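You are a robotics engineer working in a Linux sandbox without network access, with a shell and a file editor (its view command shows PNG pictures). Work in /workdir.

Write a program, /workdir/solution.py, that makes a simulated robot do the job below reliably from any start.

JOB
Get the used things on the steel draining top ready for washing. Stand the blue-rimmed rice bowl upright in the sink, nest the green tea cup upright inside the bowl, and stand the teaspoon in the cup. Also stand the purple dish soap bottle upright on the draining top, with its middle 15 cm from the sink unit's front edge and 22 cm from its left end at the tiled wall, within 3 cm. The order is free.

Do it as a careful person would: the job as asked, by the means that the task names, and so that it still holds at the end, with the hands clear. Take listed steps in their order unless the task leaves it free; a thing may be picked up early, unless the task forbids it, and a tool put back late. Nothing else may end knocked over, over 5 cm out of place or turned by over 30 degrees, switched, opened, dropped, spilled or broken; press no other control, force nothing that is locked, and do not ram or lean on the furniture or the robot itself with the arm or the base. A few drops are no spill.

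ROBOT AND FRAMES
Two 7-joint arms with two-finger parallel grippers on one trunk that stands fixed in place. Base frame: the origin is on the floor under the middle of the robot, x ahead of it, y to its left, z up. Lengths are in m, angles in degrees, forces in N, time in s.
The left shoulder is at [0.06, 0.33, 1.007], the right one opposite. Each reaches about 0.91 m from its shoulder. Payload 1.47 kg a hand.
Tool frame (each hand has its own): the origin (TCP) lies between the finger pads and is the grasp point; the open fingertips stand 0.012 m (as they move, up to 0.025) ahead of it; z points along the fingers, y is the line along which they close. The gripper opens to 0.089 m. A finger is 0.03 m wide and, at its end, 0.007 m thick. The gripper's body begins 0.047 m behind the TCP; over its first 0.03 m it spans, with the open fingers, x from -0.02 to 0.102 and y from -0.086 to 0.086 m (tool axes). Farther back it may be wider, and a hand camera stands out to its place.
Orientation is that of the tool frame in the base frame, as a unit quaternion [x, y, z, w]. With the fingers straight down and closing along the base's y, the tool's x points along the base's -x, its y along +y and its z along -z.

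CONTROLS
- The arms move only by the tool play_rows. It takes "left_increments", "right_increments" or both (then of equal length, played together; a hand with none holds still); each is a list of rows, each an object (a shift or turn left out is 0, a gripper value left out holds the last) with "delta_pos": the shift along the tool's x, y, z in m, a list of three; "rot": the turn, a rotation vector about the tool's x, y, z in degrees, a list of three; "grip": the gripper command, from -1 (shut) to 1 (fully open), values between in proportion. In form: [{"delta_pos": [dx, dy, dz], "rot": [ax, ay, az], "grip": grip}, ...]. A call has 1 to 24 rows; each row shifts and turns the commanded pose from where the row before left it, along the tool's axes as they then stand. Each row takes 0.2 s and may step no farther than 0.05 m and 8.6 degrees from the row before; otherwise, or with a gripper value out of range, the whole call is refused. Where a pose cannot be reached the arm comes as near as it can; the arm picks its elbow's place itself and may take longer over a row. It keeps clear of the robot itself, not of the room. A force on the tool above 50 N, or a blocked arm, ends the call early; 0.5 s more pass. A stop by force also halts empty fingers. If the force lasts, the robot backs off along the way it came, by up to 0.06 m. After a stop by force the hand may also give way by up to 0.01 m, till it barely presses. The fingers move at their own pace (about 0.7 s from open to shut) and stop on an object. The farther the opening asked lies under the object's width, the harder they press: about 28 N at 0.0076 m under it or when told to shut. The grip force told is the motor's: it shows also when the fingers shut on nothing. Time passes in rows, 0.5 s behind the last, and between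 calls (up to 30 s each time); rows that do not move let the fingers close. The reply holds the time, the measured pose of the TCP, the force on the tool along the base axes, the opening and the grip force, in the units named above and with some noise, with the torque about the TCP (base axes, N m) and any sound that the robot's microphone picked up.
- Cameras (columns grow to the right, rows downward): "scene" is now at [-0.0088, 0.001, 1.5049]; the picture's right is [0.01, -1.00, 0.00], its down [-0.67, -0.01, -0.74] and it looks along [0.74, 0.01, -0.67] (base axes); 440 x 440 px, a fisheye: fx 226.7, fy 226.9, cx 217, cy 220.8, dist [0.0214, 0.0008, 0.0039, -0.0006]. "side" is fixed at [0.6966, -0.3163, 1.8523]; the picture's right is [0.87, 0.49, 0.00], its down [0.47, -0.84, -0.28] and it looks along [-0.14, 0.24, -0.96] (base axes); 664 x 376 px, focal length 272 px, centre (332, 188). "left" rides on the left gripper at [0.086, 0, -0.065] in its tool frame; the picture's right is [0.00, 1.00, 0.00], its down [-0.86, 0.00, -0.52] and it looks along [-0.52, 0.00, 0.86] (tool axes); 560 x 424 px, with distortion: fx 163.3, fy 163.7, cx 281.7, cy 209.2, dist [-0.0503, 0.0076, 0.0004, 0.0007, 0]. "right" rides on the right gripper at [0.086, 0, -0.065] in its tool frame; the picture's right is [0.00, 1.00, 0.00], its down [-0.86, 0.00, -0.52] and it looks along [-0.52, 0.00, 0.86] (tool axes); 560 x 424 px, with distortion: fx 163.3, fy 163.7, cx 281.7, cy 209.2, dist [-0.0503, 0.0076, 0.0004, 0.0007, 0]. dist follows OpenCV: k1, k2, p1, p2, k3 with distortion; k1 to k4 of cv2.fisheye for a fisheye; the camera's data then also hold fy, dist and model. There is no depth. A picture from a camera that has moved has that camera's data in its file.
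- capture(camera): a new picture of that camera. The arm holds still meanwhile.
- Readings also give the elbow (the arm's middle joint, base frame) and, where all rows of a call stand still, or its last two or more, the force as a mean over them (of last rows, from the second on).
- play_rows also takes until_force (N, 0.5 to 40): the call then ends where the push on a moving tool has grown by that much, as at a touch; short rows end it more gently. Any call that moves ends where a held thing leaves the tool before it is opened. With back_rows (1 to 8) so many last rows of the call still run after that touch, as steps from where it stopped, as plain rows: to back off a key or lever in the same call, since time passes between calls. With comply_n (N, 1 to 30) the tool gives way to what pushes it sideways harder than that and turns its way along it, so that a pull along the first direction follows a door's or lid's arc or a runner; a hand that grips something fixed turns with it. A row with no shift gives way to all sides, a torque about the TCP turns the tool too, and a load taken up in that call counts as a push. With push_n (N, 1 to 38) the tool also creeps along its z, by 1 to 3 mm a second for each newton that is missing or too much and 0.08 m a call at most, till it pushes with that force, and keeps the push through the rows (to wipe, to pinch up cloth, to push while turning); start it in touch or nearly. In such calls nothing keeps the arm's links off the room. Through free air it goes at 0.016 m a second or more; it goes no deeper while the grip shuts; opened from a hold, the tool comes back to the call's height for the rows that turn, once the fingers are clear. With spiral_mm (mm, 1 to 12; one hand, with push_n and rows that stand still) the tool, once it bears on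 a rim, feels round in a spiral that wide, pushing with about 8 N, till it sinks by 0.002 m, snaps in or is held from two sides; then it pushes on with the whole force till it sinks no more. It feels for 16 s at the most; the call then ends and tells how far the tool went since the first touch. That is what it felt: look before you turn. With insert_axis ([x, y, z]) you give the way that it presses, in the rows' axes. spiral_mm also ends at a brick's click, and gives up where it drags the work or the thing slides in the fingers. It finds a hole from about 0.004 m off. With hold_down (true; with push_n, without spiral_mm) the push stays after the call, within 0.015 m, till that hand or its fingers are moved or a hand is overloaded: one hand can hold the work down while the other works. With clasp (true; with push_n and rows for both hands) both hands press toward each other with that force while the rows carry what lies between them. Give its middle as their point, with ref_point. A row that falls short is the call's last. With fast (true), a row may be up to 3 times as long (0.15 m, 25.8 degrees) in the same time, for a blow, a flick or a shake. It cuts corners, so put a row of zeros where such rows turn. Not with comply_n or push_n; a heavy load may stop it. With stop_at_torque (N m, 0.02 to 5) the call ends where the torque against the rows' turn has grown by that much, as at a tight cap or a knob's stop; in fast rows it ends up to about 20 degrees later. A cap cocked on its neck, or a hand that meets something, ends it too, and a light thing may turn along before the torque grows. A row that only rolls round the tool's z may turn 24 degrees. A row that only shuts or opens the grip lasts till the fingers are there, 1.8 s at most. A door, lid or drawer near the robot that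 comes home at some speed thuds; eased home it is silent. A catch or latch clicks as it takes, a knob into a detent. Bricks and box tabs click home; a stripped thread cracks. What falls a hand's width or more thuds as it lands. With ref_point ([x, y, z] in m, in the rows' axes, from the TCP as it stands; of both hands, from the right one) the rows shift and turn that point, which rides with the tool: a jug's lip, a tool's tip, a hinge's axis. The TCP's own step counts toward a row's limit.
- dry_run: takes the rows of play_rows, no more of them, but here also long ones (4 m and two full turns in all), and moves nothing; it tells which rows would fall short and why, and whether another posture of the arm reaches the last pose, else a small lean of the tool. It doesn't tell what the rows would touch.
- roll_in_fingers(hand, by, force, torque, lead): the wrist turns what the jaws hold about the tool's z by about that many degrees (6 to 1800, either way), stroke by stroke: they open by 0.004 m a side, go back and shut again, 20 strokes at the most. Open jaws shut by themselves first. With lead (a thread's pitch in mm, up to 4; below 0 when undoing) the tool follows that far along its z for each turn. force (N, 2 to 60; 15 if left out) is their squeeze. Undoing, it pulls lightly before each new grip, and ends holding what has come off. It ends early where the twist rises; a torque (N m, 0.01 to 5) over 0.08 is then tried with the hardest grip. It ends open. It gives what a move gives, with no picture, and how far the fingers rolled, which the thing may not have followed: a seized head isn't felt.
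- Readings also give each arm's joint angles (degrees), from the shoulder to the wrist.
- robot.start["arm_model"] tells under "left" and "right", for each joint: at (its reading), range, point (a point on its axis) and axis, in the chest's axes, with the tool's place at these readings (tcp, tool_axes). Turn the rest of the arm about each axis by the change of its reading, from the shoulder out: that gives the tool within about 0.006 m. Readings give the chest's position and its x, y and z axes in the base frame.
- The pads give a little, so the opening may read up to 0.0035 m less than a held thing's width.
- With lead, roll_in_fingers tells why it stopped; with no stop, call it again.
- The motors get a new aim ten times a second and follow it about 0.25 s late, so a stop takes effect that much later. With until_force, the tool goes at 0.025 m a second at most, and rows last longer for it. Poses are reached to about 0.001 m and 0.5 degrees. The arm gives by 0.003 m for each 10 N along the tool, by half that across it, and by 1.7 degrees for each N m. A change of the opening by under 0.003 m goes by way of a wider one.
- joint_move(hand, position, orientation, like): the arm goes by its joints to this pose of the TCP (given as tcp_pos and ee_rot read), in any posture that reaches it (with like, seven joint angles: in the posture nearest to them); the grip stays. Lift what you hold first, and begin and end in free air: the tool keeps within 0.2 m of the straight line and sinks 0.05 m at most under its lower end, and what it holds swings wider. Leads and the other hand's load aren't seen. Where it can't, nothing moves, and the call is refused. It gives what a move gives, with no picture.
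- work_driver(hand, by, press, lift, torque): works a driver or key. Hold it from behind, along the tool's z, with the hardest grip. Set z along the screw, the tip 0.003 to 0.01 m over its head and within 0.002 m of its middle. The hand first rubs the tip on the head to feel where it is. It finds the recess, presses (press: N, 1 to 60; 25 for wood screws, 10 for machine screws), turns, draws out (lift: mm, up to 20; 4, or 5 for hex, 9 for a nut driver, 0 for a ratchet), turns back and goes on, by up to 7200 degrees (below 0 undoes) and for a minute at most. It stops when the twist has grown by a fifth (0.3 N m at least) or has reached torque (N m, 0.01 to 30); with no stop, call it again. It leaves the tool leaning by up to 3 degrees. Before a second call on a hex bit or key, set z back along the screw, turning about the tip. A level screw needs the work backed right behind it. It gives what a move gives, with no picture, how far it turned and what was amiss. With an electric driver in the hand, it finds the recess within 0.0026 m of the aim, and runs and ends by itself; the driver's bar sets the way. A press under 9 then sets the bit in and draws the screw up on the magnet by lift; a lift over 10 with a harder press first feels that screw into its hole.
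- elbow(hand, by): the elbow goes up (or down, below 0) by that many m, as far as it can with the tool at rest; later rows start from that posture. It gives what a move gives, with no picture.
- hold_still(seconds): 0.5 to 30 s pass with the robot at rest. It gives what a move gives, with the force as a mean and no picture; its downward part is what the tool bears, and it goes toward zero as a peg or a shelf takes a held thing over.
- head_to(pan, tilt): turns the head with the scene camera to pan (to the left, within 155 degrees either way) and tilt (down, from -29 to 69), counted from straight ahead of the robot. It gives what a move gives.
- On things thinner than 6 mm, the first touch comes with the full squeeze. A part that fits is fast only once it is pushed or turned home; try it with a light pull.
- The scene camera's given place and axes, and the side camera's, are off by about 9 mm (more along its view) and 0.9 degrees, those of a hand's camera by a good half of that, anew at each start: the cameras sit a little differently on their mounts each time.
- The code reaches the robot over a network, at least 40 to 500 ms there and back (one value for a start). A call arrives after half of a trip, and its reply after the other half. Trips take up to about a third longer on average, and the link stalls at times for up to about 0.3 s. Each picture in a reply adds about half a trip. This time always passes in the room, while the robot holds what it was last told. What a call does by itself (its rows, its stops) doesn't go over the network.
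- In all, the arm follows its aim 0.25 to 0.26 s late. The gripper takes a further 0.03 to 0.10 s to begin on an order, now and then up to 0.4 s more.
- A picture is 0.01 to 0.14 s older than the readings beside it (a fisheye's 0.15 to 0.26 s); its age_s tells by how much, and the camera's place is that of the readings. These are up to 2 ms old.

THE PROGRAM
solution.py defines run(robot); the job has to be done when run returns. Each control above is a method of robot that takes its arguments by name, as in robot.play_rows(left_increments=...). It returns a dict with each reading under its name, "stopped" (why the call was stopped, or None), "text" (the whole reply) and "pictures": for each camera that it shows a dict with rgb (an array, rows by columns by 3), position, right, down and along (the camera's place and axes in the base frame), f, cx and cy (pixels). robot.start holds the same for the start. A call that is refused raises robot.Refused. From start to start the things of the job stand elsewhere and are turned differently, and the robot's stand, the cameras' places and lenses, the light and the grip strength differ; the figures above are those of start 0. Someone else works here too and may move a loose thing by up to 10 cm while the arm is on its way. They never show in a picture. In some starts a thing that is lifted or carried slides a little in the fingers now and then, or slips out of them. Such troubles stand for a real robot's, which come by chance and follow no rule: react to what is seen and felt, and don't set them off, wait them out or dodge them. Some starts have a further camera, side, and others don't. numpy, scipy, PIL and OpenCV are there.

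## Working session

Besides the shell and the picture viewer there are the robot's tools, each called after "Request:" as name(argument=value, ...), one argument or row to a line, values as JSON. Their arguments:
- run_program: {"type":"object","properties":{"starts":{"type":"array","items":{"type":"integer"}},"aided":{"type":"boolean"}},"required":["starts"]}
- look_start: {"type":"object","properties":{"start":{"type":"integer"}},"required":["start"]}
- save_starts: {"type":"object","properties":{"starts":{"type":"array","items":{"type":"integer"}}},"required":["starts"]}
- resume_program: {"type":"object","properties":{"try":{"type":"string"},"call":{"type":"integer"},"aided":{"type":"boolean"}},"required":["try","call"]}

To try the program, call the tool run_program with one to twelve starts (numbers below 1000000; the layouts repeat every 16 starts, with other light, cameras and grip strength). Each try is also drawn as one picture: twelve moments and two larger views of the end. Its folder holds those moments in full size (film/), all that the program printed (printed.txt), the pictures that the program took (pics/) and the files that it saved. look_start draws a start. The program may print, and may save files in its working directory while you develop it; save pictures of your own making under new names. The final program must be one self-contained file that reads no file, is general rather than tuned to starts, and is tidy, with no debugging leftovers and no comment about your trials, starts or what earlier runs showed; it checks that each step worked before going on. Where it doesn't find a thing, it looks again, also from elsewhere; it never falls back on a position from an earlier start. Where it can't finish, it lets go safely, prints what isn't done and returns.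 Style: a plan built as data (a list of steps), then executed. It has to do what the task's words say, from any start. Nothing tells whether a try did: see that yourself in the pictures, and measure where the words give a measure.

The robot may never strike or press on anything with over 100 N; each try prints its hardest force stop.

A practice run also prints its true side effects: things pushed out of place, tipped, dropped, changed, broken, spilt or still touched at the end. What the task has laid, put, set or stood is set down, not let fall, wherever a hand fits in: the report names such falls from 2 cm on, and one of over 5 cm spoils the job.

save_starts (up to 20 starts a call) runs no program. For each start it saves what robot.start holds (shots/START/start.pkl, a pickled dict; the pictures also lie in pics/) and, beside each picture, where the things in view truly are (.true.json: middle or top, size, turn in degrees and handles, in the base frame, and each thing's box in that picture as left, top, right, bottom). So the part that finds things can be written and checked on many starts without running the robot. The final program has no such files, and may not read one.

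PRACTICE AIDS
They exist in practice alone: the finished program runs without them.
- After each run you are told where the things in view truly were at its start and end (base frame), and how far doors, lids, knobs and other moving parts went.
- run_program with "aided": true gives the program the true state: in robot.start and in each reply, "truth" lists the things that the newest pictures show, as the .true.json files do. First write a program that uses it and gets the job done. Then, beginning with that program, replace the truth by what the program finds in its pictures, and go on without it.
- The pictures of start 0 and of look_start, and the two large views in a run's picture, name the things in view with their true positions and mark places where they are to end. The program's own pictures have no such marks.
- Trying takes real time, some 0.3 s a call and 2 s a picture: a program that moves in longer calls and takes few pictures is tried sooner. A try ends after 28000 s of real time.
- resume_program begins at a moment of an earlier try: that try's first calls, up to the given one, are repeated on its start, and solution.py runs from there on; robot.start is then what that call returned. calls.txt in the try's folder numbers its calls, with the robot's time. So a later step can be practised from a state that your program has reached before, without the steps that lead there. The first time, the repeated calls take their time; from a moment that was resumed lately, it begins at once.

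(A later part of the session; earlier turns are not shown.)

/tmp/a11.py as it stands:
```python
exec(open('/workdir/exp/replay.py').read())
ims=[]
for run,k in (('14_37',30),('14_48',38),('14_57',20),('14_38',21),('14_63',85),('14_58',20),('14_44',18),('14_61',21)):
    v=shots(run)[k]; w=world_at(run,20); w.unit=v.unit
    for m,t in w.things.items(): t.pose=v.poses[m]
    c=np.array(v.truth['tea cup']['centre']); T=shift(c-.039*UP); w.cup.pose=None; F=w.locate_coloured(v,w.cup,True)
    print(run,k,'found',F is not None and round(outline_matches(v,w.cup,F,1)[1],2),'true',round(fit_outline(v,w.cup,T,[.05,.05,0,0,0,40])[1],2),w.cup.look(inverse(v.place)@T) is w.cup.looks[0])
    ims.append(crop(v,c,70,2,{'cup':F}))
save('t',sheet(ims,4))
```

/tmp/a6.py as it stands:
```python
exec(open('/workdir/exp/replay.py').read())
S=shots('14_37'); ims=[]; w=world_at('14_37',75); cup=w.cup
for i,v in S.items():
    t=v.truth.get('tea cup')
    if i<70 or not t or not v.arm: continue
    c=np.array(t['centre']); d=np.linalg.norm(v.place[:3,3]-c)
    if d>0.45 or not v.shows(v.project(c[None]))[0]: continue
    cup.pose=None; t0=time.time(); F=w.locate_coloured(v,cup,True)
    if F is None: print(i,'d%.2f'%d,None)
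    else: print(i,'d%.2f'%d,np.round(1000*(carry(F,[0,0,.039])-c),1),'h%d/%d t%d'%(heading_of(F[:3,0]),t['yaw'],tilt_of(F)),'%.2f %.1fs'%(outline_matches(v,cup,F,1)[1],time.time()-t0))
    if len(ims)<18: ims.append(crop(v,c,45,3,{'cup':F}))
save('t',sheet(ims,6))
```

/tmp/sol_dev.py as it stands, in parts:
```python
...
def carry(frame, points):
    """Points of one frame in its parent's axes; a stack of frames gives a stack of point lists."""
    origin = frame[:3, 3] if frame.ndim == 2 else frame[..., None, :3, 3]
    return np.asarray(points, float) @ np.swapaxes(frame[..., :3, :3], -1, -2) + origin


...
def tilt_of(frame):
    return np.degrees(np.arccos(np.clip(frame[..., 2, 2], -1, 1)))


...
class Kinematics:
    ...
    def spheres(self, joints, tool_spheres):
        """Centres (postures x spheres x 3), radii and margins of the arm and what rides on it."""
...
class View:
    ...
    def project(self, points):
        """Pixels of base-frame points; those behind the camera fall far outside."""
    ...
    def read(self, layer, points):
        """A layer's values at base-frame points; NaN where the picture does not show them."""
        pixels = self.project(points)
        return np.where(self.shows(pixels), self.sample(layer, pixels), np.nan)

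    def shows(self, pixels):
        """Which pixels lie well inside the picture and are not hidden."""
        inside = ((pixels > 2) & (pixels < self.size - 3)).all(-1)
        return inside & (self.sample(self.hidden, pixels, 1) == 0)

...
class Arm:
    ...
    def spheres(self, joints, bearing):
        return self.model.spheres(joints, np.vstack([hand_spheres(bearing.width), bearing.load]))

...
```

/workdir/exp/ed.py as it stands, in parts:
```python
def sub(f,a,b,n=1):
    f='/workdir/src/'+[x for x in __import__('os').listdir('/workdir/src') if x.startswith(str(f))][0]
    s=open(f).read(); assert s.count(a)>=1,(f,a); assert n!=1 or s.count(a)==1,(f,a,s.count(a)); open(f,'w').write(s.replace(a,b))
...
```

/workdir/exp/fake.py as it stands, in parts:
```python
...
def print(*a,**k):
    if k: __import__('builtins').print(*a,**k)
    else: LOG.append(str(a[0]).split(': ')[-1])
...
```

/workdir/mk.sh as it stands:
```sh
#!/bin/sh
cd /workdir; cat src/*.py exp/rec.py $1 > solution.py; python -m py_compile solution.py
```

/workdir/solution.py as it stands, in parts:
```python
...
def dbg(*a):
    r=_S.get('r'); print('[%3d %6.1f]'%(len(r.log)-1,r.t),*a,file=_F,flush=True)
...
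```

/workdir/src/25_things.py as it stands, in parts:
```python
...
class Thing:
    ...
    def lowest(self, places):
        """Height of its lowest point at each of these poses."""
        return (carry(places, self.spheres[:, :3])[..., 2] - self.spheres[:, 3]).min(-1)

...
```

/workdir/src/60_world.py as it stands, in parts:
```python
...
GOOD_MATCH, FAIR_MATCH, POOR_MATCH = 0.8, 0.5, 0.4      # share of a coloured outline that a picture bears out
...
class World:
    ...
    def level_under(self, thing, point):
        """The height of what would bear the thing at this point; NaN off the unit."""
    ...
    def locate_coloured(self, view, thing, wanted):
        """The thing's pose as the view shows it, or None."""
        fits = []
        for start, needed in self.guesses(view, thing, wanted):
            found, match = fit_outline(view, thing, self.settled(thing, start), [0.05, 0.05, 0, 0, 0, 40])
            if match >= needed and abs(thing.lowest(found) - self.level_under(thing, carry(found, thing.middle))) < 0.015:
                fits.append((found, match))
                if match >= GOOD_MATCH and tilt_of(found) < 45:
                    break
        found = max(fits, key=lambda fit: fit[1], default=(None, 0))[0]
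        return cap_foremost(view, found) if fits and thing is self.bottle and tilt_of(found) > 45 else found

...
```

```bash
cd /workdir && cat src/80_plan.py; cat exp/rec.py; cat exp/replay.py
```

```text
# ---------------------------------------------------------------- the job

SOAP_SPOT = np.array([0.152, LEFT_END - 0.222, TOP])
SINK_SPOTS = [(0.17, -0.10), (0.17, -0.2), (0.2, -0.02), (0.2, -0.29)]
HEAD_TURNS = [(0, 45), (0, 60), (20, 45), (-20, 45)]
UNIT_SEEN = 0.22    # score of a sink unit that is really there
UPRIGHT = 10        # degrees
AWKWARD = 3.0       # cost of a pick for which other ways are weighed
CRAMPED = 3.3       # cost of a pick that is better made elsewhere
MOST_TRIES = 10
ROUNDS = 2          # the last round checks that every step still holds


def in_sink(world):
    spot, yaw = combinations(range(len(SINK_SPOTS)), range(0, 360, 20))
    spots = np.column_stack([np.array(SINK_SPOTS)[spot.astype(int)], 0 * spot + SINK_FLOOR])
    return Places(world.unit @ shift(spots) @ turn(UP, yaw), 1.5 * spot, [SURFACE])


def in_bowl(world):
    yaws = np.arange(0, 360, 20)
    return Places(shift(carry(world.bowl.pose, BOWL_FLOOR * UP)) @ turn(UP, yaws), 0.0 * yaws, ["bowl"])


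def in_cup(world):
    yaw, lean = combinations(range(0, 360, 20), (-20, 0, 12, 22))
    floor = shift(carry(world.cup.pose, CUP_FLOOR * UP)) @ turn(UP, yaw) @ shift(np.outer(lean * 0.0003, AHEAD))
    return Places(floor @ turn(LEFT, 90 - lean) @ shift(-SPOON_TIP), np.abs(np.abs(lean) - 18) / 30, ["cup"])


def on_soap_spot(world):
    yaws = np.arange(0, 360, 20)
    return Places(world.unit @ shift(SOAP_SPOT) @ turn(UP, yaws), 0.0 * yaws, [SURFACE])


def bowl_stands_in_sink(world):
    return tilt_of(world.bowl.pose) < UPRIGHT and abs(world.bowl.pose[2, 3] - SINK_FLOOR) < 0.01


def cup_stands_in_bowl(world):
    return tilt_of(world.cup.pose) < UPRIGHT and apart(in_bowl(world).poses[0], world.cup.pose)[0] < 0.015


def spoon_stands_in_cup(world):
    x, y, z = carry(inverse(world.cup.pose) @ world.spoon.pose, SPOON_TIP)
    return np.hypot(x, y) < CUP_RIM[0] and z < 0.03 and tilt_of(world.spoon.pose) > 40


def soap_stands_on_spot(world):
    miss = world.on_unit(world.bottle.pose[:3, 3]) - SOAP_SPOT
    return tilt_of(world.bottle.pose) < UPRIGHT and np.linalg.norm(miss) < 0.015


# A step: what it is for, the thing, where that may go, how to tell that it is there, and the thing that
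# must be in its place first.
Step = namedtuple("Step", "aim thing places is_done after", defaults=(None,))
PLAN = [
    Step("stand the bowl in the sink", "bowl", in_sink, bowl_stands_in_sink),
    Step("nest the cup in the bowl", "cup", in_bowl, cup_stands_in_bowl, after="bowl"),
    Step("stand the spoon in the cup", "spoon", in_cup, spoon_stands_in_cup, after="cup"),
    Step("stand the soap on the draining top", "bottle", on_soap_spot, soap_stands_on_spot),
]


# ---------------------------------------------------------------- carrying the plan out

def persist(action, subject):
    """Try an action a few times; tells whether it went through."""
    for _ in range(4):
        try:
            action(subject)
            return True
        except Trouble as trouble:
            print(f"{action.__name__}: {trouble}")
    return False


def park(arm):
    """Take the hand up and back, out of the way."""
    side = 1 if arm.name == "left" else -1
    x, y, z, heading = combinations((0.2, 0.26), (0.24, 0.3), (1.16, 1.24), range(0, 360, 30))
    spots = np.column_stack([x, side * y, z])
    if np.linalg.norm(spots - arm.tool[:3, 3], axis=1).min() > 0.02:
        arm.go_to_one_of(shift(spots) @ tool_attitude(heading, 0), 3 * (x - y - z), "the resting place")


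def first_views(world):
    """Views that show the sink unit before any arm moves; the head turns till there are some."""
    pictures, head_turns = world.robot.start["pictures"], list(HEAD_TURNS)
    views = [View(pictures[arm.name], arm) for arm in world.arms.values()] + [View(pictures["scene"])]
    while True:
        world.unit, score = find_unit(views)
        if score > UNIT_SEEN:
            return views
        if not head_turns:
            raise Trouble("the sink unit is nowhere to be seen")
        pan, tilt = head_turns.pop(0)
        world.call("head_to", pan=pan, tilt=tilt)
        views = [View(world.call("capture", camera="scene")["pictures"]["scene"])]


def survey(world):
    """Find the sink unit and the things: roughly from where the cameras are, then from close by."""
    left, right = world.arms.values()
    views = first_views(world)
    close = [world.look_at(right, carry(world.unit, (0.22, -0.25, 0.78)), WIDE_LOOK)]
    park(right)
    for spot in ((0.22, -0.03, 0.78), (0.18, 0.3, TOP)):
        close.append(world.look_at(left, carry(world.unit, spot), WIDE_LOOK))
    world.unit, _ = find_unit(close + close + views, world.unit)
    world.surveyed = True
    for view in close[::-1] + [view for view in views if view.arm]:
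        world.study(view)
    world.just_seen.clear()


def arms_for(world, thing, attempt):
    """Both arms, first the one on the thing's side; they take turns to search for a thing that is lost."""
    on_right = attempt % 2 if thing.pose is None else world.on_unit(thing.centre)[1] < -0.22
    return list(world.arms.values())[::-1 if on_right else 1]


def move(world, step, thing, attempt):
    """Take the thing to its place or, where that is awkward, to a spot from where it is easier.

    A thing that lies where the hand has too little room is only drawn out from there.
    """
    for arm in arms_for(world, thing, 0):
        park(world.other_arm(arm))
        pick = direct = plan_pick(arm, thing, step.places(world))
        if direct.cost > AWKWARD:
            aside = plan_pick(arm, thing, spots_on_top(world, thing))
            pick = aside if aside.cost + 1 + attempt / 3 < direct.cost else direct
        if thing.lies_flat and pick.cost > CRAMPED and draw_out(arm, thing):
            return
        if pick.grip:
            pick_up(arm, thing, pick)
            if pick is direct:
                deliver(arm, step)
            else:
                set_aside(arm)
            return
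    raise Trouble(f"no clear way to take the {thing.name}")


def deliver(arm, step):
    """Set the held thing on its place or, where no way leads there, on the top to take it anew."""
    try:
        set_down(arm, lambda: step.places(arm.world))
    except NoRoute:
        set_aside(arm)


def holder(world):
    """The arm that holds a thing, or None. Fingers that have lost theirs are first taken away from it."""
    for arm in world.arms.values():
        thing = arm.held
        if thing and arm.grip.holds(arm.reading("opening")):
            return arm
        if thing:
            let_go(arm, thing, arm.grip.open)
            thing.pose = world.settled(thing, thing.pose)
    return None


def free_hands(world):
    """Let go safely of what is still held; tells whether the hands are then empty."""
    for release in (set_aside, set_aside, set_aside, set_down_here):
        try:
            arm = holder(world)
            if arm:
                release(arm)
        except Trouble as trouble:
            print(f"{release.__name__}: {trouble}")
    return not any(arm.held for arm in world.arms.values())


def carry_out(world, step):
    """Do one step, trying again after trouble; tells whether it is seen to be done."""
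    thing = world.things[step.thing]
    for attempt in range(MOST_TRIES + 1):
        try:
            arm = holder(world)
            if arm:
                deliver(arm, step)
                continue
            arm, other = arms_for(world, thing, attempt)
            if thing not in world.just_seen:
                park(other)
                world.find(arm, thing)
            if step.is_done(world):
                return True
            if attempt < MOST_TRIES:
                move(world, step, thing, attempt)
        except Trouble as trouble:
            print(f"{step.aim}: {trouble}")
    return False


def work_through(world):
    """Carry out the steps that can be; tells the things that are then in their places."""
    placed = []
    for step in PLAN:
        if step.after in [None] + placed and free_hands(world) and carry_out(world, step):
            placed.append(step.thing)
    return placed


def run(robot):
    world, placed = World(robot), []
    if persist(survey, world):
        for _ in range(ROUNDS):
            placed = work_through(world)
        free_hands(world)
        for arm in world.arms.values():
            persist(park, arm)
    for step in PLAN:
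        print(f"{'Done' if step.thing in placed else 'Not done'}: {step.aim}")


import pickle as _pickle, traceback as _tb, time as _time
_F=open('dbg.txt','w'); _S={}
_NAMES={'bowl':'used rice bowl','cup':'tea cup','spoon':'teaspoon','bottle':'dish soap bottle'}
def dbg(*a):
    r=_S.get('r'); print('[%3d %6.1f]'%(len(r.log)-1,r.t),*a,file=_F,flush=True)
def _r(v,n=4): return np.round(np.asarray(v,float),n).tolist()
def _pd(T): return '%s h%d t%d'%(_r(T[:3,3]),heading_of(T[:3,0]),round(tilt_of(T)))
class _Rec:
    def __init__(s,r): s._r=r; s.log=[('start',{},r.start)]; s.start=r.start; s.Refused=r.Refused; s.t=0; s.truth={}; s.marks=[]
    def __getattr__(s,n):
        f=getattr(s._r,n)
        def g(**k):
            try: o=f(**k)
            except s.Refused as e: dbg('REFUSED',n,e); raise
            s.log.append((n,k,o)); s.t=o.get('t',s.t)
            if n=='capture':
                tr=o.get('truth') or []
                s.truth={t['name']:t for t in (tr['things'] if isinstance(tr,dict) else tr)}
            if o.get('stopped') and 'by as much' not in o['stopped']: dbg('  stopped:',o['stopped'][:160])
            for l in o['text'].split('\n'):
                if any(w in l for w in ('leant','sound','heard','thud','left the','slid')): dbg('  !!',l[:160])
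            return o
        return g
def _tr(th):
    t=_S['r'].truth.get(_NAMES[th.name])
    if not t or th.pose is None: return ''
    mid={'bowl':.0305,'cup':.039,'bottle':.0945,'spoon':.003}[th.name]
    return 'err %s true yaw %s tilt %s'%(_r(1000*(carry(th.pose,[0,0,mid])-t['centre']),1),t['yaw'],t['tilt'])
def _wrap(owner,name,after):
    f=owner[name] if isinstance(owner,dict) else getattr(owner,name)
    def g(*a,**k):
        t=_time.process_time()
        try: o=f(*a,**k)
        except Trouble as e: dbg(name,'TROUBLE',type(e).__name__,e); raise
        after(o,_time.process_time()-t,*a,**k); return o
    if isinstance(owner,dict): owner[name]=g
    else: setattr(owner,name,g)
def _a_study(o,t,w,v,wanted=None):
    _S['r'].marks.append((len(_S['r'].log)-1,w.unit,{n:(None if x.pose is None else x.pose.copy()) for n,x in w.things.items()},{n:a.camera_error for n,a in w.arms.items()}))
    _S['w']=w
    dbg('study',wanted and wanted.name,o,'%.1fs'%t)
    for n,x in w.things.items():
        if x.pose is not None and x.pose is not _S.get(n): dbg('     ',n,_pd(x.pose),'d%.1f'%(1000*x.doubt),_tr(x))
        _S[n]=x.pose
_wrap(World,'study',_a_study)
_wrap(World,'check_hold',lambda o,t,w,a: dbg('hold',a.held.name,'%.2f'%o,'open',a.reading('opening'),'in grip',_r(1000*difference(inverse(a.grip.in_hand),inverse(a.in_hand))[0],1),_r(np.degrees(difference(inverse(a.grip.in_hand),inverse(a.in_hand))[1]),1)))
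_wrap(Arm,'set_width',lambda o,t,a,*w: dbg('width',_r(w),'->',o,a.reading('grasp_force'),a.reading('contact_force')))
_wrap(Arm,'feel',lambda o,t,a,T,**k: dbg('feel',o,'left',_r(1000*difference(a.tool,T)[0],1),a.reading('contact_force')))
_wrap(Arm,'trace',lambda *a,**k: None)
_G=globals()
_wrap(_G,'plan_pick',lambda o,t,a,th,P: dbg('plan_pick',a.name,th.name,'%.1fs'%t,o.grip and ('grip %.2f all %.2f w %.3f'%(o[0].cost,o.cost,o[0].width),_pd(th.pose@o[0].tool),_r(np.degrees(o[1]),0))))
_wrap(_G,'find_unit',lambda o,t,*a: dbg('unit',_pd(o[0]),'yaw %.2f'%heading_of(o[0][:3,0]),'%.2f %.1fs'%(o[1],t)))
_wrap(_G,'carry_out',lambda o,t,w,st: dbg('=====',st.aim,o))
for _n in ('pick_up','set_down','draw_out'): _wrap(_G,_n,lambda o,t,*a,_n=_n: dbg(_n,'ok',o))
_f0=World.view_from
def _vf(arm,pic):
    v=_f0(arm,pic); w=arm.world
    _S['r'].marks.append((len(_S['r'].log)-1,w.unit,{n:(None if x.pose is None else x.pose.copy()) for n,x in w.things.items()},{n:a.camera_error for n,a in w.arms.items()})); return v
World.view_from=staticmethod(_vf)
_run=run
def run(robot):
    r=_S['r']=_Rec(robot)
    try: _run(r)
    except BaseException: dbg(_tb.format_exc()); raise
    finally:
        dbg('END'); _pickle.dump(r.log,open('log.pkl','wb')); _pickle.dump(r.marks,open('marks.pkl','wb'))
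exec(open('/workdir/dev.py').read())
def world_at(run,i):
    L=load(run)
    class R:
        class Refused(Exception): pass
        start=L[0][2]
    w=World(R())
    for n,k,o in L[1:i+1]: w.readings.update(o)
    m=[m for m in marks(run) if m[0]<=i][-1]
    w.unit=m[1]; w.surveyed=True
    for n,t in w.things.items(): t.pose=m[2][n]
    for n,a in w.arms.items(): a.camera_error=m[3][n]; a.aim=a.tool
    return w
```

```bash
cd /workdir && cp -r src src_v12 && cat exp/ed.py && python - <<'E'
exec(open('exp/ed.py').read())
sub(60,'''            if match >= needed and abs(thing.lowest(found) - self.level_under(thing, carry(found, thing.middle))) < 0.015:
                fits.append((found, match))
                if match >= GOOD_MATCH and tilt_of(found) < 45:
                    break
''','''            upright = tilt_of(found) < 45
            borne = abs(thing.lowest(found) - self.level_under(thing, carry(found, thing.middle))) < 0.015
            whole = view.shows(view.project(carry(found, thing.spheres[:, :3]))).mean() > 0.9
            if match >= needed and borne and (upright or whole or start is thing.pose):
                fits.append((found, match))
                if match >= GOOD_MATCH and upright:
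                    break
''')
sub(60,'''        """The thing's pose as the view shows it, or None."""
        fits = []''','''        """The thing's pose as the view shows it, or None. To be taken for newly tipped over it must show whole."""
        fits = []''')
E
./mk.sh; (python /tmp/a11.py > /tmp/o11.txt 2>&1; cp pics/t.png pics/t11.png; python /tmp/a6.py > /tmp/o6.txt 2>&1; cat /tmp/o11.txt /tmp/o6.txt)
```

```text
def sub(f,a,b,n=1):
    f='/workdir/src/'+[x for x in __import__('os').listdir('/workdir/src') if x.startswith(str(f))][0]
    s=open(f).read(); assert s.count(a)>=1,(f,a); assert n!=1 or s.count(a)==1,(f,a,s.count(a)); open(f,'w').write(s.replace(a,b))
def between(f,a,b,new):
    """replace from the start of a up to (not including) b"""
    f='/workdir/src/'+[x for x in __import__('os').listdir('/workdir/src') if x.startswith(str(f))][0]
    s=open(f).read(); i=s.index(a); j=len(s) if b is None else s.index(b,i+1); open(f,'w').write(s[:i]+new+s[j:])
14_37 30 found 0.66 true 0.66 True
14_48 38 found 0.53 true 0.56 True
14_57 20 found False true 0.0 True
14_38 21 found 0.69 true 0.72 True
14_63 85 found False true 0.44 True
14_58 20 found False true 0.0 True
14_44 18 found False true 0.0 True
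14_61 21 found False true 0.0 True
75 d0.22 [-1.7  2.5  0.4] h-86/-89 t88 0.93 0.3s
78 d0.22 [2.6 2.5 0.4] h-88/-89 t88 0.90 0.4s
82 d0.21 [-2.3  0.7  0.4] h-89/-89 t88 0.96 0.4s
85 d0.24 [-1.8  0.2  0.4] h-88/-89 t88 0.94 0.4s
88 d0.30 None
92 d0.27 [-3.2 -5.1  0.4] h-89/-89 t88 0.97 0.4s
99 d0.43 [-3.1  1.9  0.4] h-88/-89 t88 1.00 0.4s
110 d0.28 [2.8 0.4 0.4] h-87/-89 t88 0.74 0.4s
114 d0.21 [0.2 1.7 0.4] h-88/-89 t88 1.00 0.4s
123 d0.23 [0.2 1.4 0.4] h-92/-93 t88 1.00 0.4s
127 d0.27 [-2.7 -5.   0.4] h-92/-93 t88 0.96 0.4s
131 d0.21 [-3.   0.9  0.4] h-91/-93 t88 0.82 0.4s
140 d0.23 [-3.2  0.9  0.4] h-93/-95 t88 0.94 0.5s
143 d0.22 [0.9 0.8 0.4] h-93/-95 t88 1.00 0.6s
151 d0.23 [-0.4  1.1  0.4] h-93/-95 t88 0.97 0.4s
154 d0.28 [-2.7 -5.4  0.4] h-94/-95 t88 0.94 0.4s
158 d0.28 [1.8 2.1 0.4] h-92/-95 t88 0.75 0.6s
166 d0.23 [-0.5  1.1  0.4] h-93/-95 t88 0.97 0.4s
169 d0.28 None
177 d0.22 [-0.2  1.8  0.4] h-93/-95 t88 1.00 0.4s
185 d0.23 [-0.   1.4  0.4] h-92/-95 t88 1.00 0.4s
193 d0.23 [0.2 1.4 0.4] h-93/-95 t88 1.00 0.4s
201 d0.23 [0.4 1.6 0.4] h-93/-95 t88 1.00 0.4s
250 d0.22 [-0.4  1.1  0.4] h-93/-95 t88 0.97 0.4s
253 d0.28 [1.9 0.8 0.4] h-93/-95 t88 0.85 0.6s
260 d0.23 [-0.1  1.8  0.4] h-93/-95 t88 1.00 0.4s
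268 d0.23 [-0.1  1.5  0.4] h-93/-95 t88 1.00 0.4s
275 d0.23 [-0.5  1.1  0.4] h-93/-95 t88 0.97 0.4s
278 d0.28 [-2.8 -5.2  0.4] h-95/-95 t88 0.95 0.4s
282 d0.28 None
289 d0.23 [0.2 1.5 0.4] h-93/-95 t88 1.00 0.4s
296 d0.23 [0.1 0.9 0.4] h-93/-95 t88 1.00 0.4s
303 d0.23 [0.  1.4 0.4] h-93/-95 t88 1.00 0.4s
310 d0.22 [-0.3  1.1  0.4] h-94/-95 t88 0.96 0.4s
313 d0.28 [-2.7 -5.4  0.4] h-94/-95 t88 0.96 0.4s
317 d0.28 [1.8 1.4 0.4] h-93/-95 t88 0.74 0.6s
325 d0.23 [0.2 1.3 0.4] h-93/-95 t88 1.00 0.4s
332 d0.23 [-0.5  1.1  0.4] h-93/-95 t88 0.97 0.4s
335 d0.28 [-2.8 -5.   0.4] h-95/-95 t88 0.95 0.4s
339 d0.28 [1.5 1.9 0.4] h-92/-95 t88 0.79 0.6s
346 d0.23 [-0.   1.5  0.4] h-93/-95 t88 1.00 0.4s
```

View /workdir/pics/t11.png

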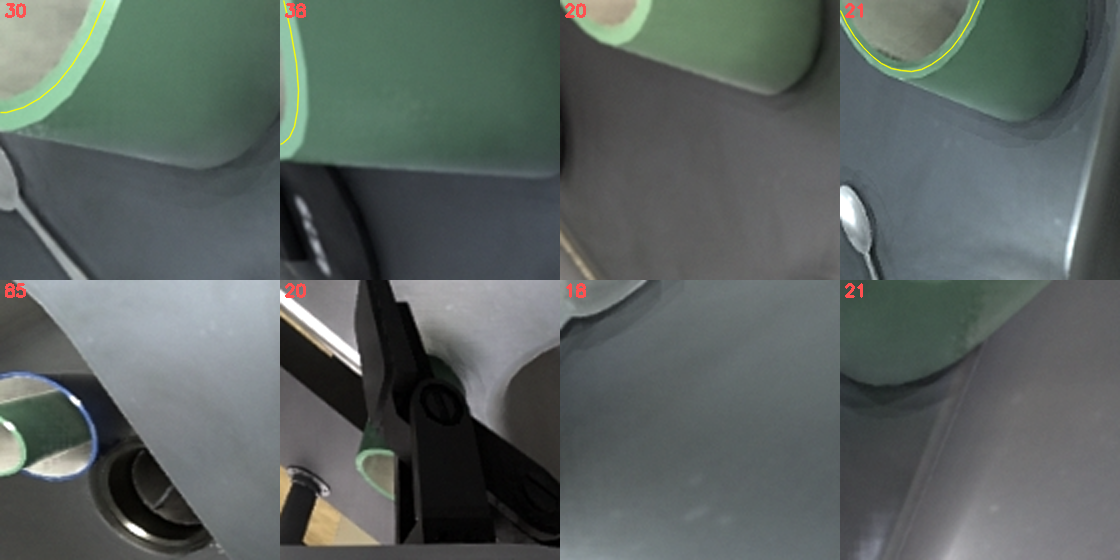

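```bash
cd /workdir && cat exp/offline.py | head -60; (timeout 550 python exp/offline.py 0 1 2 3 4 5 6 7 > /tmp/off_a.txt 2>&1 & timeout 550 python exp/offline.py 8 9 10 11 12 13 14 15 > /tmp/off_b.txt 2>&1; wait); cat /tmp/off_a.txt /tmp/off_b.txt | cut -c1-200
```

```text
# offline planning check with true poses and a kinematic stand-in
exec(open('/workdir/dev.py').read())
NAMES={'bowl':'used rice bowl','cup':'tea cup','spoon':'teaspoon','bottle':'dish soap bottle'}
class R:
    class Refused(Exception): pass
    def __init__(s,n): s.start=start(n)
def setq(w,a,q):
    T=a.model.forward(q[None])[0]; w.readings.update({a.name+'_joint angles':np.degrees(q),a.name+'_tcp_pos':T[:3,3],a.name+'_ee_rot':Rotation.from_matrix(T[:3,:3]).as_quat()}); a.aim=T
def mk(s):
    w=World(R(s)); T=truth(s); w.unit=shift([T['sink bowl']['top'][0]-.245,0,0]); w.surveyed=True
    for n,t in w.things.items(): t.pose=shift(T[NAMES[n]]['centre'][:2]+[.8])@turn(UP,T[NAMES[n]]['yaw'])
    for a in w.arms.values():
        def jm(q,a=a): setq(w,a,q); w.moves+=1; return True
        a.joint_move=jm
    w.moves=0
    return w
def desc(T): return 'h%4d tilt%3d'%(heading_of(T[:3,0]),180-tilt_of(T))
def sim(s,steps=PLAN):
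    w=mk(s)
    for st in steps:
        th=w.things[st.thing]
        for k in range(5):
            t=time.time(); a=arms_for(w,th,0)[0]; park(w.other_arm(a)); P=st.places(w); plan=plan_pick(a,th,P); tag=''
            if plan.cost>AWKWARD:
                P2=spots_on_top(w,th); p2=plan_pick(a,th,P2); print(s,th.name,'direct %.2f aside %.2f'%(plan.cost,p2.cost))
                if p2.cost+1+k/3<plan.cost: P,plan,tag=P2,p2,'STAGED'
            if plan.cost>CRAMPED and th.lies_flat:
                G=presses(th); pr=approaches(a,th,G,60); tools=th.pose@np.array([g.tool for g in G]); done=False
                for mv in roomier_shifts(w,th):
                    for way in copy.copy(pr).leg(mv@tools,Bearing(0,NO_LOAD,th,[SURFACE])):
                        print(s,th.name,'DRAW',mv[:2,3],'cost %.2f %.2f'%(G[way.index].cost,way.cost),desc(tools[way.index]),'%.0fs'%(time.time()-t)); th.pose=mv@th.pose; done=True; break
                    if done: break
                if done: continue
            if plan.grip is None: print(s,th.name,'NO PLAN %.0fs'%(time.time()-t)); th.pose=st.places(w).poses[0]; break
            g,q,_=plan; w.readings[a.name+'_opening']=g.open; w.moves=0; a.travel(q)
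            c=Rehearsal.going_on(a,q,np.zeros(1)).leg((th.pose@g.tool)[None],Bearing(g.open,touching=[SURFACE,th.name])).leg((shift(FIRST_LIFT*UP)@th.pose@g.tool)[None],Bearing(g.width,NO_LOAD,th,[SURFACE])).best('x')
            r=plan_route(a,c.end,th,g.in_hand,g,P)
            print(s,th.name,tag,'grip %.2f w%.3f'%(g.cost,g.width),desc(th.pose@g.tool),'all %.2f'%plan.cost,np.degrees(c.end).round().astype(int).tolist(),'->',desc(r.down),'route %.2f lift %.2f'%(r.cost,r.stops[1][2,3]-(th.pose@g.tool)[2,3]),'jm',w.moves,'%.0fs'%(time.time()-t),flush=True)
            th.pose=r.down@g.in_hand
            re=Rehearsal.going_on(a,c.end,np.zeros(1))
            q=c.end
            for T in (*r.stops,r.down,r.down@shift(-STANDOFF*UP)):
                o=a.model.forward(q[None])[0]
                for u in np.linspace(0,1,20): q=a.model.approach(q[None],blend(o,T,u)[None])[0]
            setq(w,a,q)
            if not tag: break
if __name__=='__main__':
    for s in map(int,sys.argv[1:]):
        try: sim(s)
        except Trouble as e: print(s,'TROUBLE',e)
0 bowl  grip 0.00 w0.005 h 174 tilt 23 all 1.02 [9, 15, 23, 117, -30, 65, -136] -> h -10 tilt 24 route 0.79 lift 0.03 jm 1 5s
0 cup  grip 0.00 w0.064 h -71 tilt  0 all 1.12 [8, 25, 4, 98, -2, 57, -59] -> h -70 tilt  0 route 0.86 lift 0.03 jm 2 8s
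0 spoon direct inf aside 6.11
0 spoon DRAW [ 0.05   -0.0866] cost 0.30 0.67 h   0 tilt 29 2s
0 spoon direct 5.43 aside 2.54
0 spoon STAGED grip 0.94 w0.008 h  40 tilt 12 all 2.54 [-93, -15, 92, 143, 15, 28, 27] -> h -90 tilt 11 route 1.00 lift 0.03 jm 2 7s
0 spoon  grip 0.08 w0.008 h  89 tilt 30 all 1.70 [13, 8, 17, 131, -32, 62, 141] -> h  80 tilt 38 route 1.21 lift 0.03 jm 3 4s
0 bottle direct 3.59 aside 3.79
0 bottle  grip 2.00 w0.026 h 130 tilt 59 all 3.59 [2, 30, -4, 91, -76, 41, -77] -> h-165 tilt 59 route 0.89 lift 0.03 jm 2 6s
1 bowl  grip 0.00 w0.005 h-126 tilt 23 all 0.93 [12, 12, 1, 118, -10, 73, -108] -> h -15 tilt 23 route 0.72 lift 0.03 jm 1 6s
1 cup  grip 0.00 w0.064 h-150 tilt  0 all 1.56 [3, 33, 3, 85, -2, 62, -143] -> h-140 tilt  0 route 1.02 lift 0.03 jm 3 6s
1 spoon  grip 0.08 w0.008 h  99 tilt 30 all 1.74 [24, 31, -4, 97, -26, 70, 132] -> h  80 tilt 38 route 1.20 lift 0.03 jm 3 5s
1 bottle  grip 0.37 w0.058 h 117 tilt 45 all 1.94 [6, 32, -7, 88, -50, 49, -88] -> h-150 tilt 45 route 0.97 lift 0.03 jm 2 3s
2 bowl  grip 0.00 w0.005 h-126 tilt 23 all 1.14 [20, 21, -23, 108, -7, 72, -126] -> h  -5 tilt 23 route 0.80 lift 0.03 jm 2 6s
2 cup  grip 0.20 w0.064 h 148 tilt 20 all 1.84 [9, 38, -6, 83, 19, 42, 141] -> h  80 tilt 19 route 1.09 lift 0.03 jm 2 3s
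2 spoon  grip 0.37 w0.008 h  -3 tilt 12 all 2.35 [30, 13, -25, 130, 10, 27, -5] -> h  80 tilt 56 route 1.47 lift 0.03 jm 2 3s
2 bottle direct 3.87 aside 5.57
2 bottle  grip 2.00 w0.026 h -61 tilt 59 all 3.87 [5, 53, -3, 55, -62, 59, 93] -> h  25 tilt 59 route 0.97 lift 0.03 jm 2 7s
3 bowl  grip 0.00 w0.005 h  21 tilt 23 all 1.02 [-3, -22, 24, 154, -11, 62, 46] -> h -20 tilt 23 route 0.73 lift 0.03 jm 1 5s
3 cup  grip 0.00 w0.064 h  15 tilt  0 all 1.26 [20, 5, -8, 125, 1, 49, 27] -> h  29 tilt  0 route 0.91 lift 0.03 jm 2 8s
3 spoon direct inf aside inf
3 spoon DRAW [-0.035  -0.0606] cost 0.30 0.91 h  20 tilt 29 0s
3 spoon direct 3.01 aside 1.94
3 spoon  grip 0.22 w0.008 h 178 tilt 12 all 3.01 [-97, -30, 87, 138, 31, 61, 145] -> h 100 tilt 56 route 1.91 lift 0.03 jm 2 5s
3 bottle direct 4.05 aside 6.57
3 bottle  grip 2.00 w0.026 h  86 tilt 59 all 4.05 [1, 10, 9, 116, -59, 84, -53] -> h-140 tilt 59 route 1.25 lift 0.03 jm 2 7s
4 bowl  grip 0.00 w0.005 h  -5 tilt 23 all 1.35 [-5, -14, 25, 149, -23, 52, 29] -> h -25 tilt 23 route 1.00 lift 0.03 jm 2 6s
4 cup  grip 0.00 w0.064 h  37 tilt  0 all 1.08 [3, 6, 15, 125, -2, 49, 56] -> h  39 tilt  0 route 0.83 lift 0.03 jm 3 8s
4 spoon direct inf aside 2.97
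4 spoon STAGED grip 0.95 w0.008 h   0 tilt 19 all 2.97 [16, 18, -8, 125, -2, 18, 11] -> h -90 tilt 19 route 1.31 lift 0.03 jm 1 7s
4 spoon  grip 0.08 w0.008 h  89 tilt 20 all 1.68 [10, 5, 14, 134, -24, 53, 131] -> h  59 tilt 48 route 1.21 lift 0.03 jm 3 5s
4 bottle  grip 0.27 w0.058 h 101 tilt 59 all 2.93 [20, 22, -16, 107, -64, 63, -59] -> h-150 tilt 59 route 1.43 lift 0.03 jm 2 4s
5 bowl  grip 0.00 w0.005 h-177 tilt 23 all 0.99 [-2, 6, 38, 128, -24, 66, -127] -> h -10 tilt 24 route 0.79 lift 0.03 jm 1 6s
5 cup  grip 0.00 w0.064 h -65 tilt  0 all 1.02 [4, 15, 14, 113, -5, 52, -45] -> h -70 tilt  0 route 0.82 lift 0.03 jm 2 9s
5 spoon  grip 0.22 w0.008 h  -3 tilt 12 all 2.12 [17, 9, -11, 133, 3, 26, 1] -> h  59 tilt 56 route 1.38 lift 0.03 jm 2 4s
5 bottle  grip 0.37 w0.058 h -90 tilt 45 all 2.82 [9, 37, -7, 77, -42, 74, 108] -> h  29 tilt 45 route 1.26 lift 0.03 jm 3 4s
6 bowl  grip 0.00 w0.005 h-132 tilt 24 all 0.91 [8, 20, 21, 108, -12, 78, -97] -> h  -5 tilt 23 route 0.68 lift 0.03 jm 1 6s
6 cup  grip 0.00 w0.064 h -34 tilt  0 all 1.10 [8, 17, 7, 109, -3, 53, -18] -> h -59 tilt  0 route 0.91 lift 0.03 jm 2 9s
6 spoon  grip 0.37 w0.008 h  19 tilt 12 all 2.45 [-4, -12, 11, 157, -7, 24, 33] -> h  80 tilt 56 route 1.47 lift 0.03 jm 1 5s
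6 bottle  grip 0.27 w0.040 h -55 tilt 59 all 2.46 [7, 35, -9, 88, -73, 44, 108] -> h  20 tilt 59 route 1.08 lift 0.03 jm 2 4s
7 bowl  grip 0.00 w0.005 h  61 tilt 23 all 1.99 [17, 13, -13, 117, -7, 73, 69] -> h -30 tilt 23 route 1.66 lift 0.10 jm 3 5s
7 cup  grip 0.00 w0.064 h -36 tilt  0 all 1.14 [-22, -2, 38, 134, 2, 48, -21] -> h -39 tilt  0 route 0.86 lift 0.03 jm 2 8s
7 spoon direct inf aside 2.52
7 spoon STAGED grip 0.75 w0.008 h -89 tilt 20 all 2.52 [26, 13, -31, 127, -20, 42, -79] -> h  59 tilt 19 route 1.23 lift 0.03 jm 2 8s
7 spoon  grip 0.08 w0.008 h  59 tilt 30 all 1.56 [5, 6, 22, 136, -46, 47, 122] -> h  59 tilt 38 route 1.22 lift 0.03 jm 1 4s
7 bottle direct 3.03 aside 4.74
7 bottle  grip 0.37 w0.040 h  86 tilt 45 all 3.03 [3, 38, 1, 75, -46, 80, -69] -> h-160 tilt 45 route 1.25 lift 0.10 jm 2 7s
8 bowl  grip 0.00 w0.005 h-119 tilt 23 all 0.93 [17, 21, 5, 105, -5, 78, -96] -> h   0 tilt 23 route 0.70 lift 0.03 jm 2 7s
8 cup  grip 0.00 w0.064 h  54 tilt  0 all 1.23 [18, 27, -15, 96, 8, 58, 55] -> h  49 tilt  0 route 0.93 lift 0.03 jm 2 8s
8 spoon  grip 0.08 w0.008 h 132 tilt 30 all 1.75 [32, 17, -27, 121, -14, 67, 144] -> h  80 tilt 38 route 1.29 lift 0.03 jm 2 5s
8 bottle  grip 0.00 w0.058 h -38 tilt 59 all 1.91 [7, 33, -14, 93, -85, 24, 109] -> h   9 tilt 59 route 1.04 lift 0.03 jm 3 3s
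9 bowl  grip 0.00 w0.005 h-145 tilt 23 all 0.95 [9, 12, 16, 118, -16, 72, -112] -> h -14 tilt 23 route 0.74 lift 0.03 jm 1 5s
9 cup  grip 0.00 w0.064 h -57 tilt  0 all 1.07 [4, 19, 12, 108, -5, 54, -40] -> h -69 tilt  0 route 0.87 lift 0.03 jm 2 7s
9 spoon direct 4.01 aside 2.50
9 spoon STAGED grip 0.37 w0.008 h -17 tilt 12 all 2.50 [-72, -13, 63, 150, 35, 30, -55] -> h  89 tilt 11 route 1.32 lift 0.03 jm 2 9s
9 spoon  grip 0.08 w0.008 h  89 tilt 20 all 1.68 [8, 9, 6, 129, -27, 51, 123] -> h  80 tilt 48 route 1.26 lift 0.03 jm 3 4s
9 bottle direct 3.59 aside 3.93
9 bottle  grip 2.00 w0.026 h -53 tilt 59 all 3.59 [1, 36, 0, 81, -73, 48, 101] -> h  19 tilt 59 route 0.88 lift 0.03 jm 3 5s
10 bowl  grip 0.00 w0.005 h  15 tilt 23 all 1.84 [11, 6, 1, 128, -25, 60, 42] -> h -29 tilt 23 route 1.50 lift 0.10 jm 2 7s
10 cup  grip 0.00 w0.064 h  39 tilt  0 all 1.15 [-10, -14, 34, 144, 10, 48, 57] -> h  29 tilt  0 route 0.87 lift 0.03 jm 1 8s
10 spoon direct inf aside 2.89
10 spoon STAGED grip 0.90 w0.008 h -88 tilt 20 all 2.89 [10, 31, -12, 99, -18, 53, -77] -> h  89 tilt 19 route 1.12 lift 0.03 jm 2 5s
10 spoon  grip 0.08 w0.008 h  89 tilt 20 all 1.53 [20, 21, 0, 112, -23, 57, 124] -> h  80 tilt 48 route 1.22 lift 0.03 jm 1 4s
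10 bottle direct 3.67 aside 7.67
10 bottle  grip 0.27 w0.058 h -76 tilt 59 all 3.67 [3, 43, 2, 75, -68, 70, 111] -> h  30 tilt 59 route 1.65 lift 0.10 jm 3 8s
11 bowl  grip 0.00 w0.005 h  43 tilt 23 all 1.47 [27, 7, -23, 125, -14, 67, 55] -> h 149 tilt 24 route 1.07 lift 0.03 jm 3 7s
11 cup  grip 0.20 w0.064 h 144 tilt 20 all 1.58 [17, 26, -7, 103, 20, 34, 140] -> h  70 tilt 19 route 1.01 lift 0.03 jm 2 5s
11 spoon direct inf aside 2.79
11 spoon STAGED grip 0.90 w0.008 h -98 tilt 20 all 2.79 [27, 14, -32, 128, -20, 38, -86] -> h  59 tilt 19 route 1.26 lift 0.03 jm 2 8s
11 spoon  grip 0.08 w0.008 h  59 tilt 30 all 1.59 [7, 5, 20, 136, -46, 47, 121] -> h  59 tilt 38 route 1.22 lift 0.03 jm 1 5s
11 bottle direct 3.47 aside 5.42
11 bottle  grip 2.00 w0.026 h 129 tilt 59 all 3.47 [8, 28, -10, 95, -75, 39, -75] -> h-160 tilt 59 route 0.95 lift 0.03 jm 2 10s
12 bowl  grip 0.00 w0.005 h  14 tilt 23 all 1.19 [-4, -18, 15, 153, -20, 57, 38] -> h -25 tilt 24 route 0.84 lift 0.03 jm 2 6s
12 cup  grip 0.00 w0.064 h  77 tilt  0 all 1.21 [3, 21, 14, 105, -6, 55, 97] -> h  80 tilt  0 route 0.89 lift 0.03 jm 3 7s
12 spoon  grip 0.22 w0.008 h -17 tilt 12 all 2.34 [-35, -6, 36, 150, 17, 24, -31] -> h  59 tilt 56 route 1.60 lift 0.03 jm 2 4s
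12 bottle direct 3.80 aside 4.70
12 bottle  grip 2.10 w0.026 h -38 tilt 45 all 3.80 [11, 22, -13, 100, -46, 29, 73] -> h  24 tilt 45 route 1.18 lift 0.03 jm 3 7s
13 bowl  grip 0.00 w0.005 h  -9 tilt 23 all 1.07 [-18, -10, 45, 143, -20, 53, 30] -> h -25 tilt 24 route 0.78 lift 0.03 jm 2 7s
13 cup  grip 0.00 w0.064 h  35 tilt  0 all 1.04 [5, 17, 13, 111, -5, 53, 56] -> h  29 tilt  0 route 0.82 lift 0.03 jm 3 8s
13 spoon  grip 0.33 w0.008 h 139 tilt 45 all 1.90 [14, 21, -11, 116, -22, 81, 153] -> h  80 tilt 23 route 1.26 lift 0.03 jm 2 5s
13 bottle direct 4.13 aside 6.39
13 bottle  grip 2.00 w0.026 h -53 tilt 59 all 4.13 [5, 25, -6, 98, -77, 43, 107] -> h  19 tilt 59 route 1.35 lift 0.03 jm 3 18s
14 bowl  grip 0.00 w0.005 h  -7 tilt 23 all 1.34 [-13, -16, 36, 149, -19, 51, 26] -> h -25 tilt 23 route 1.03 lift 0.03 jm 2 6s
14 cup  grip 0.00 w0.064 h  41 tilt  0 all 1.15 [22, 11, -8, 118, 2, 51, 54] -> h  39 tilt  0 route 0.87 lift 0.03 jm 2 9s
14 spoon direct inf aside 2.50
14 spoon STAGED grip 0.90 w0.008 h -68 tilt 20 all 2.50 [16, 23, -22, 111, -13, 54, -64] -> h  89 tilt 19 route 1.11 lift 0.03 jm 2 8s
14 spoon  grip 0.08 w0.008 h  89 tilt 20 all 1.53 [16, 21, 4, 111, -24, 57, 125] -> h  80 tilt 48 route 1.23 lift 0.03 jm 1 4s
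14 bottle  grip 0.37 w0.058 h -62 tilt 45 all 2.09 [4, 34, -5, 84, -50, 50, 92] -> h  30 tilt 45 route 0.97 lift 0.03 jm 2 3s
15 bowl  grip 0.00 w0.005 h  -2 tilt 23 all 1.48 [-12, -20, 27, 154, -19, 50, 24] -> h -20 tilt 24 route 1.12 lift 0.10 jm 2 6s
15 cup  grip 0.00 w0.064 h  53 tilt  0 all 1.11 [-16, -3, 32, 135, 2, 48, 68] -> h  49 tilt  0 route 0.84 lift 0.03 jm 2 9s
15 spoon direct 3.35 aside 2.67
15 spoon DRAW [-0.   -0.07] cost 0.30 0.65 h   0 tilt 29 5s
15 spoon  grip 0.08 w0.008 h 157 tilt 19 all 1.94 [9, 28, -10, 99, -4, 71, 158] -> h  80 tilt 48 route 1.38 lift 0.03 jm 3 4s
15 bottle direct 3.82 aside 6.87
15 bottle  grip 2.00 w0.026 h -84 tilt 59 all 3.82 [2, 25, 6, 96, -65, 78, 119] -> h  19 tilt 59 route 1.02 lift 0.03 jm 3 6s
```

```bash
cd /workdir && cat > final.sh <<'E'
#!/bin/sh
cd /workdir; cat src/*.py | grep -v '^ *dbg(' > solution.py; python -m py_compile solution.py
E
chmod +x final.sh; ./final.sh; awk 'length>120{print FILENAME":"FNR": "length": "$0}' src/*.py; python - <<'E'
import ast,re,collections
s=open('solution.py').read(); t=ast.parse(s)
defs=collections.Counter(); uses=collections.Counter()
for n in ast.walk(t):
    if isinstance(n,(ast.FunctionDef,ast.ClassDef)): defs[n.name]+=1
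    elif isinstance(n,ast.Name): (defs if isinstance(n.ctx,ast.Store) else uses)[n.id]+=1
    elif isinstance(n,ast.Attribute): (defs if isinstance(n.ctx,ast.Store) else uses)[n.attr]+=1
    elif isinstance(n,ast.alias): defs[n.asname or n.name]+=1
print('unused',[k for k in defs if not uses[k]])
for f in ast.walk(t):
    if isinstance(f,ast.FunctionDef):
        u={n.id for n in ast.walk(f) if isinstance(n,ast.Name) and isinstance(n.ctx,ast.Load)}
        d={n.id for n in ast.walk(f) if isinstance(n,ast.Name) and isinstance(n.ctx,ast.Store)}|{a.arg for a in f.args.args}
        x=d-u-{'_','self','cls'}
        if x: print(f.name,x)
L=s.split('\n')
for i,l in enumerate(L):
    if l.startswith('# -----'): print(i,[x[:20] for x in L[i-3:i+4]])
print(len(L)); print(re.findall(r'.*#.*',s)[:0])
E
grep -n '#' solution.py | grep -v -- '-----' | cut -c1-150
```

```text
src/45_finding.py:103: 121:     sides = [part * np.tile([1, side, 1], 2) for part in (handle, scoop(np.linspace(0.7, 2.55, 12))) for side in (1, -1)]
src/70_handling.py:20: 123:     return [Grip(turn(UP, round_by) @ on_wall @ tool_attitude(side, lean) @ shift(0.003 * UP), 0.04, 0.005, abs(lean) / 60)
src/70_handling.py:26: 123:     across = [Grip(shift((0.07 - 0.00012 * abs(lean)) * UP) @ tool_attitude(heading, lean), OPEN - 0.01 * (abs(lean) > 60),
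src/70_handling.py:29: 121:     along = [Grip(turn(UP, round_by) @ shift([0.012, 0, CUP_RIM[1] / 2]) @ turn(LEFT, 90) @ tool_attitude(side, 0), OPEN,
src/70_handling.py:97: 121:     lifting, holding = Bearing(grip.width, NO_LOAD, thing, [SURFACE]), Bearing(grip.width, thing.carried(in_hand), thing)
unused ['run', 'cKDTree', '__init__', '__iter__', '_']
32 ['    """The robot has', '', '', '# ------------------', '', 'AHEAD, LEFT, UP = np', '']
148 ['    return np.linalg', '', '', '# ------------------', '# Unit frame: origin', '', 'TOP, SINK_FLOOR = 0.']
205 ['    return nearest', '', '', '# ------------------', "# A thing's frame ha", '', 'FINGER_MARGIN = 0.00']
316 ['    return Thing("sp', '', '', '# ------------------', '', 'OPEN = 0.089', '# Spheres round the ']
443 ['        return np.co', '', '', '# ------------------', '', 'CAMERA_MOUNT = shift', '']
551 ['    return np.concat', '', '', '# ------------------', '', 'PITCH = 0.002       ', 'LEAST_TINT = 0.3    ']
740 ['            for row,', '', '', '# ------------------', '', 'def silhouette(point', '    """Corner rays o']
847 ['    return [view.ray', '', '', '# ------------------', '', 'MOST_ROWS = 24', 'BRISK, CAREFUL, SLOW']
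1130 ['        raise Troubl', '', '', '# ------------------', '', 'GOOD_MATCH, FAIR_MAT', 'SURE_SPOON, FAIR_SPO']
1364 ['                brea', '        if thing not', '            raise Tr', '# ------------------', '', 'class Grip:', '    """The tool\'s po']
1438 ['', 'GRIPS = {"bowl": bow', '', '# ------------------', '', 'STANDOFF = 0.07     ', 'FIRST_LIFT, LIFT = 0']
1680 ['    return down', '', '', '# ------------------', '', 'SOAP_SPOT = np.array', 'SINK_SPOTS = [(0.17,']
1744 [']', '', '', '# ------------------', '', 'def persist(action, ', '    """Try an action']
1899
[]
150:# Unit frame: origin on the floor under the middle of the front edge, x to the back, y to the left.
159:    ((0.485, -0.5, 0.7), (0.6, 0.5, 0.89)),         # back ledge
160:    ((0.415, -0.05, 1.005), (0.6, 0.245, 1.40)),    # water heater
161:    ((0.385, 0.015, 1.055), (0.42, 0.085, 1.13)),   # its dial
162:    ((0.43, 0.09, 0.87), (0.6, 0.5, 1.04)),         # gas hose and cocks
163:    ((0.465, -0.23, 0.90), (0.6, 0.09, 1.07)),      # tap and water valve
164:    ((0.13, -0.5, 1.085), (0.21, -0.445, 1.31)),    # sponge on its hook
165:    ((0.28, 0.26, 1.28), (0.6, 0.45, 1.60)),        # cloths on their rail
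166:    ((0.07, 0.435, 1.415), (0.125, 0.5, 1.50)),     # empty hook
169:    ((0.44, 0.115, 0.95), (0.385, 0.075, 1.005), 0.02),     # outlet hose
172:    ((0.329, -0.115, 1.04), (0.329, -0.115, 0.893), 0.033),  # its head and lever
173:    ((0.48, -0.175, 0.922), (0.375, -0.293, 0.91), 0.026),  # spout
207:# A thing's frame has its origin under its middle and z up as it normally stands or lies.
209:FINGER_MARGIN = 0.003       # room to keep round the fingers and what they hold
211:# How a coloured thing shows: the points that its outline runs round, and how its colour runs from
212:# inside that outline to outside it.
216:# The play of a thing in the fingers, by the kind of its sides: along and about the level line in the
217:# pads, the line across them, and the steepest line in them.
320:# Spheres round the right arm with all joints at 0: link, centre from the shoulder, radius.
332:LINK_MARGIN, WRIST_MARGIN, HAND_MARGIN, SELF_MARGIN = 0.018, 0.012, 0.007, 0.03     # when a move is planned
333:LEAST_GAP = 0.003                                                                   # when it is made
554:PITCH = 0.002           # of the grids on which a level is searched
555:LEAST_TINT = 0.3        # how strong a colour must be to count
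556:PIXEL_WEIGHT = 0.3      # of one point of an outline, whose errors are not its own alone
595:# A fingertip's outline from its pad's front middle: both ends of an edge, and the way out across it.
851:BRISK, CAREFUL, SLOW = 0.045, 0.028, 0.012      # longest step of a row
852:DEGREES_PER_METRE = 180                         # how a turn counts against a step
853:LEVERAGE = [1, 1, 1, 1, 0.5, 0.5, 0.15]         # how far each joint moves the arm, roughly
857:# How a move is made: the fingers' width, the spheres of their load, the thing that is out of the
858:# way because it is carried, and what fingers and load may touch.
1133:GOOD_MATCH, FAIR_MATCH, POOR_MATCH = 0.8, 0.5, 0.4      # share of a coloured outline that a picture bears out
1134:SURE_SPOON, FAIR_SPOON = 0.8, 0.55      # scores of a spoon found anywhere, and of one where it was before
1135:SURE_HANDLE, FAIR_HANDLE = 0.55, 0.4    # the same of a spoon that stands in the cup
1136:CLOSE_LOOK, WIDE_LOOK = 0.22, 0.3       # distances of the camera
1137:SHARP = 0.007                           # doubt of a place that has been seen from close by
1138:PRESS = 0.003                           # how far a planned touch may overlap
1441:STANDOFF = 0.07                         # from where the fingers go straight in
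1442:FIRST_LIFT, LIFT = 0.012, 0.02          # to try the hold, and then to carry
1443:OVER_PLACE, LAST_LOOK = 0.09, 0.015     # heights from which a place is looked at
1444:ON_SURFACE, IN_DISH = 0.025, 0.01       # how far below or above a place its touch may come
1445:MOST_SLIDE = 0.006                      # in the fingers, before a thing is gripped anew
1447:# Poses in which a thing may be set down, what each costs, and what it may touch there.
1686:UNIT_SEEN = 0.22    # score of a sink unit that is really there
1687:UPRIGHT = 10        # degrees
1688:AWKWARD = 3.0       # cost of a pick for which other ways are weighed
1689:CRAMPED = 3.3       # cost of a pick that is better made elsewhere
1691:ROUNDS = 2          # the last round checks that every step still holds
1734:# A step: what it is for, the thing, where that may go, how to tell that it is there, and the thing that
1735:# must be in its place first.
```

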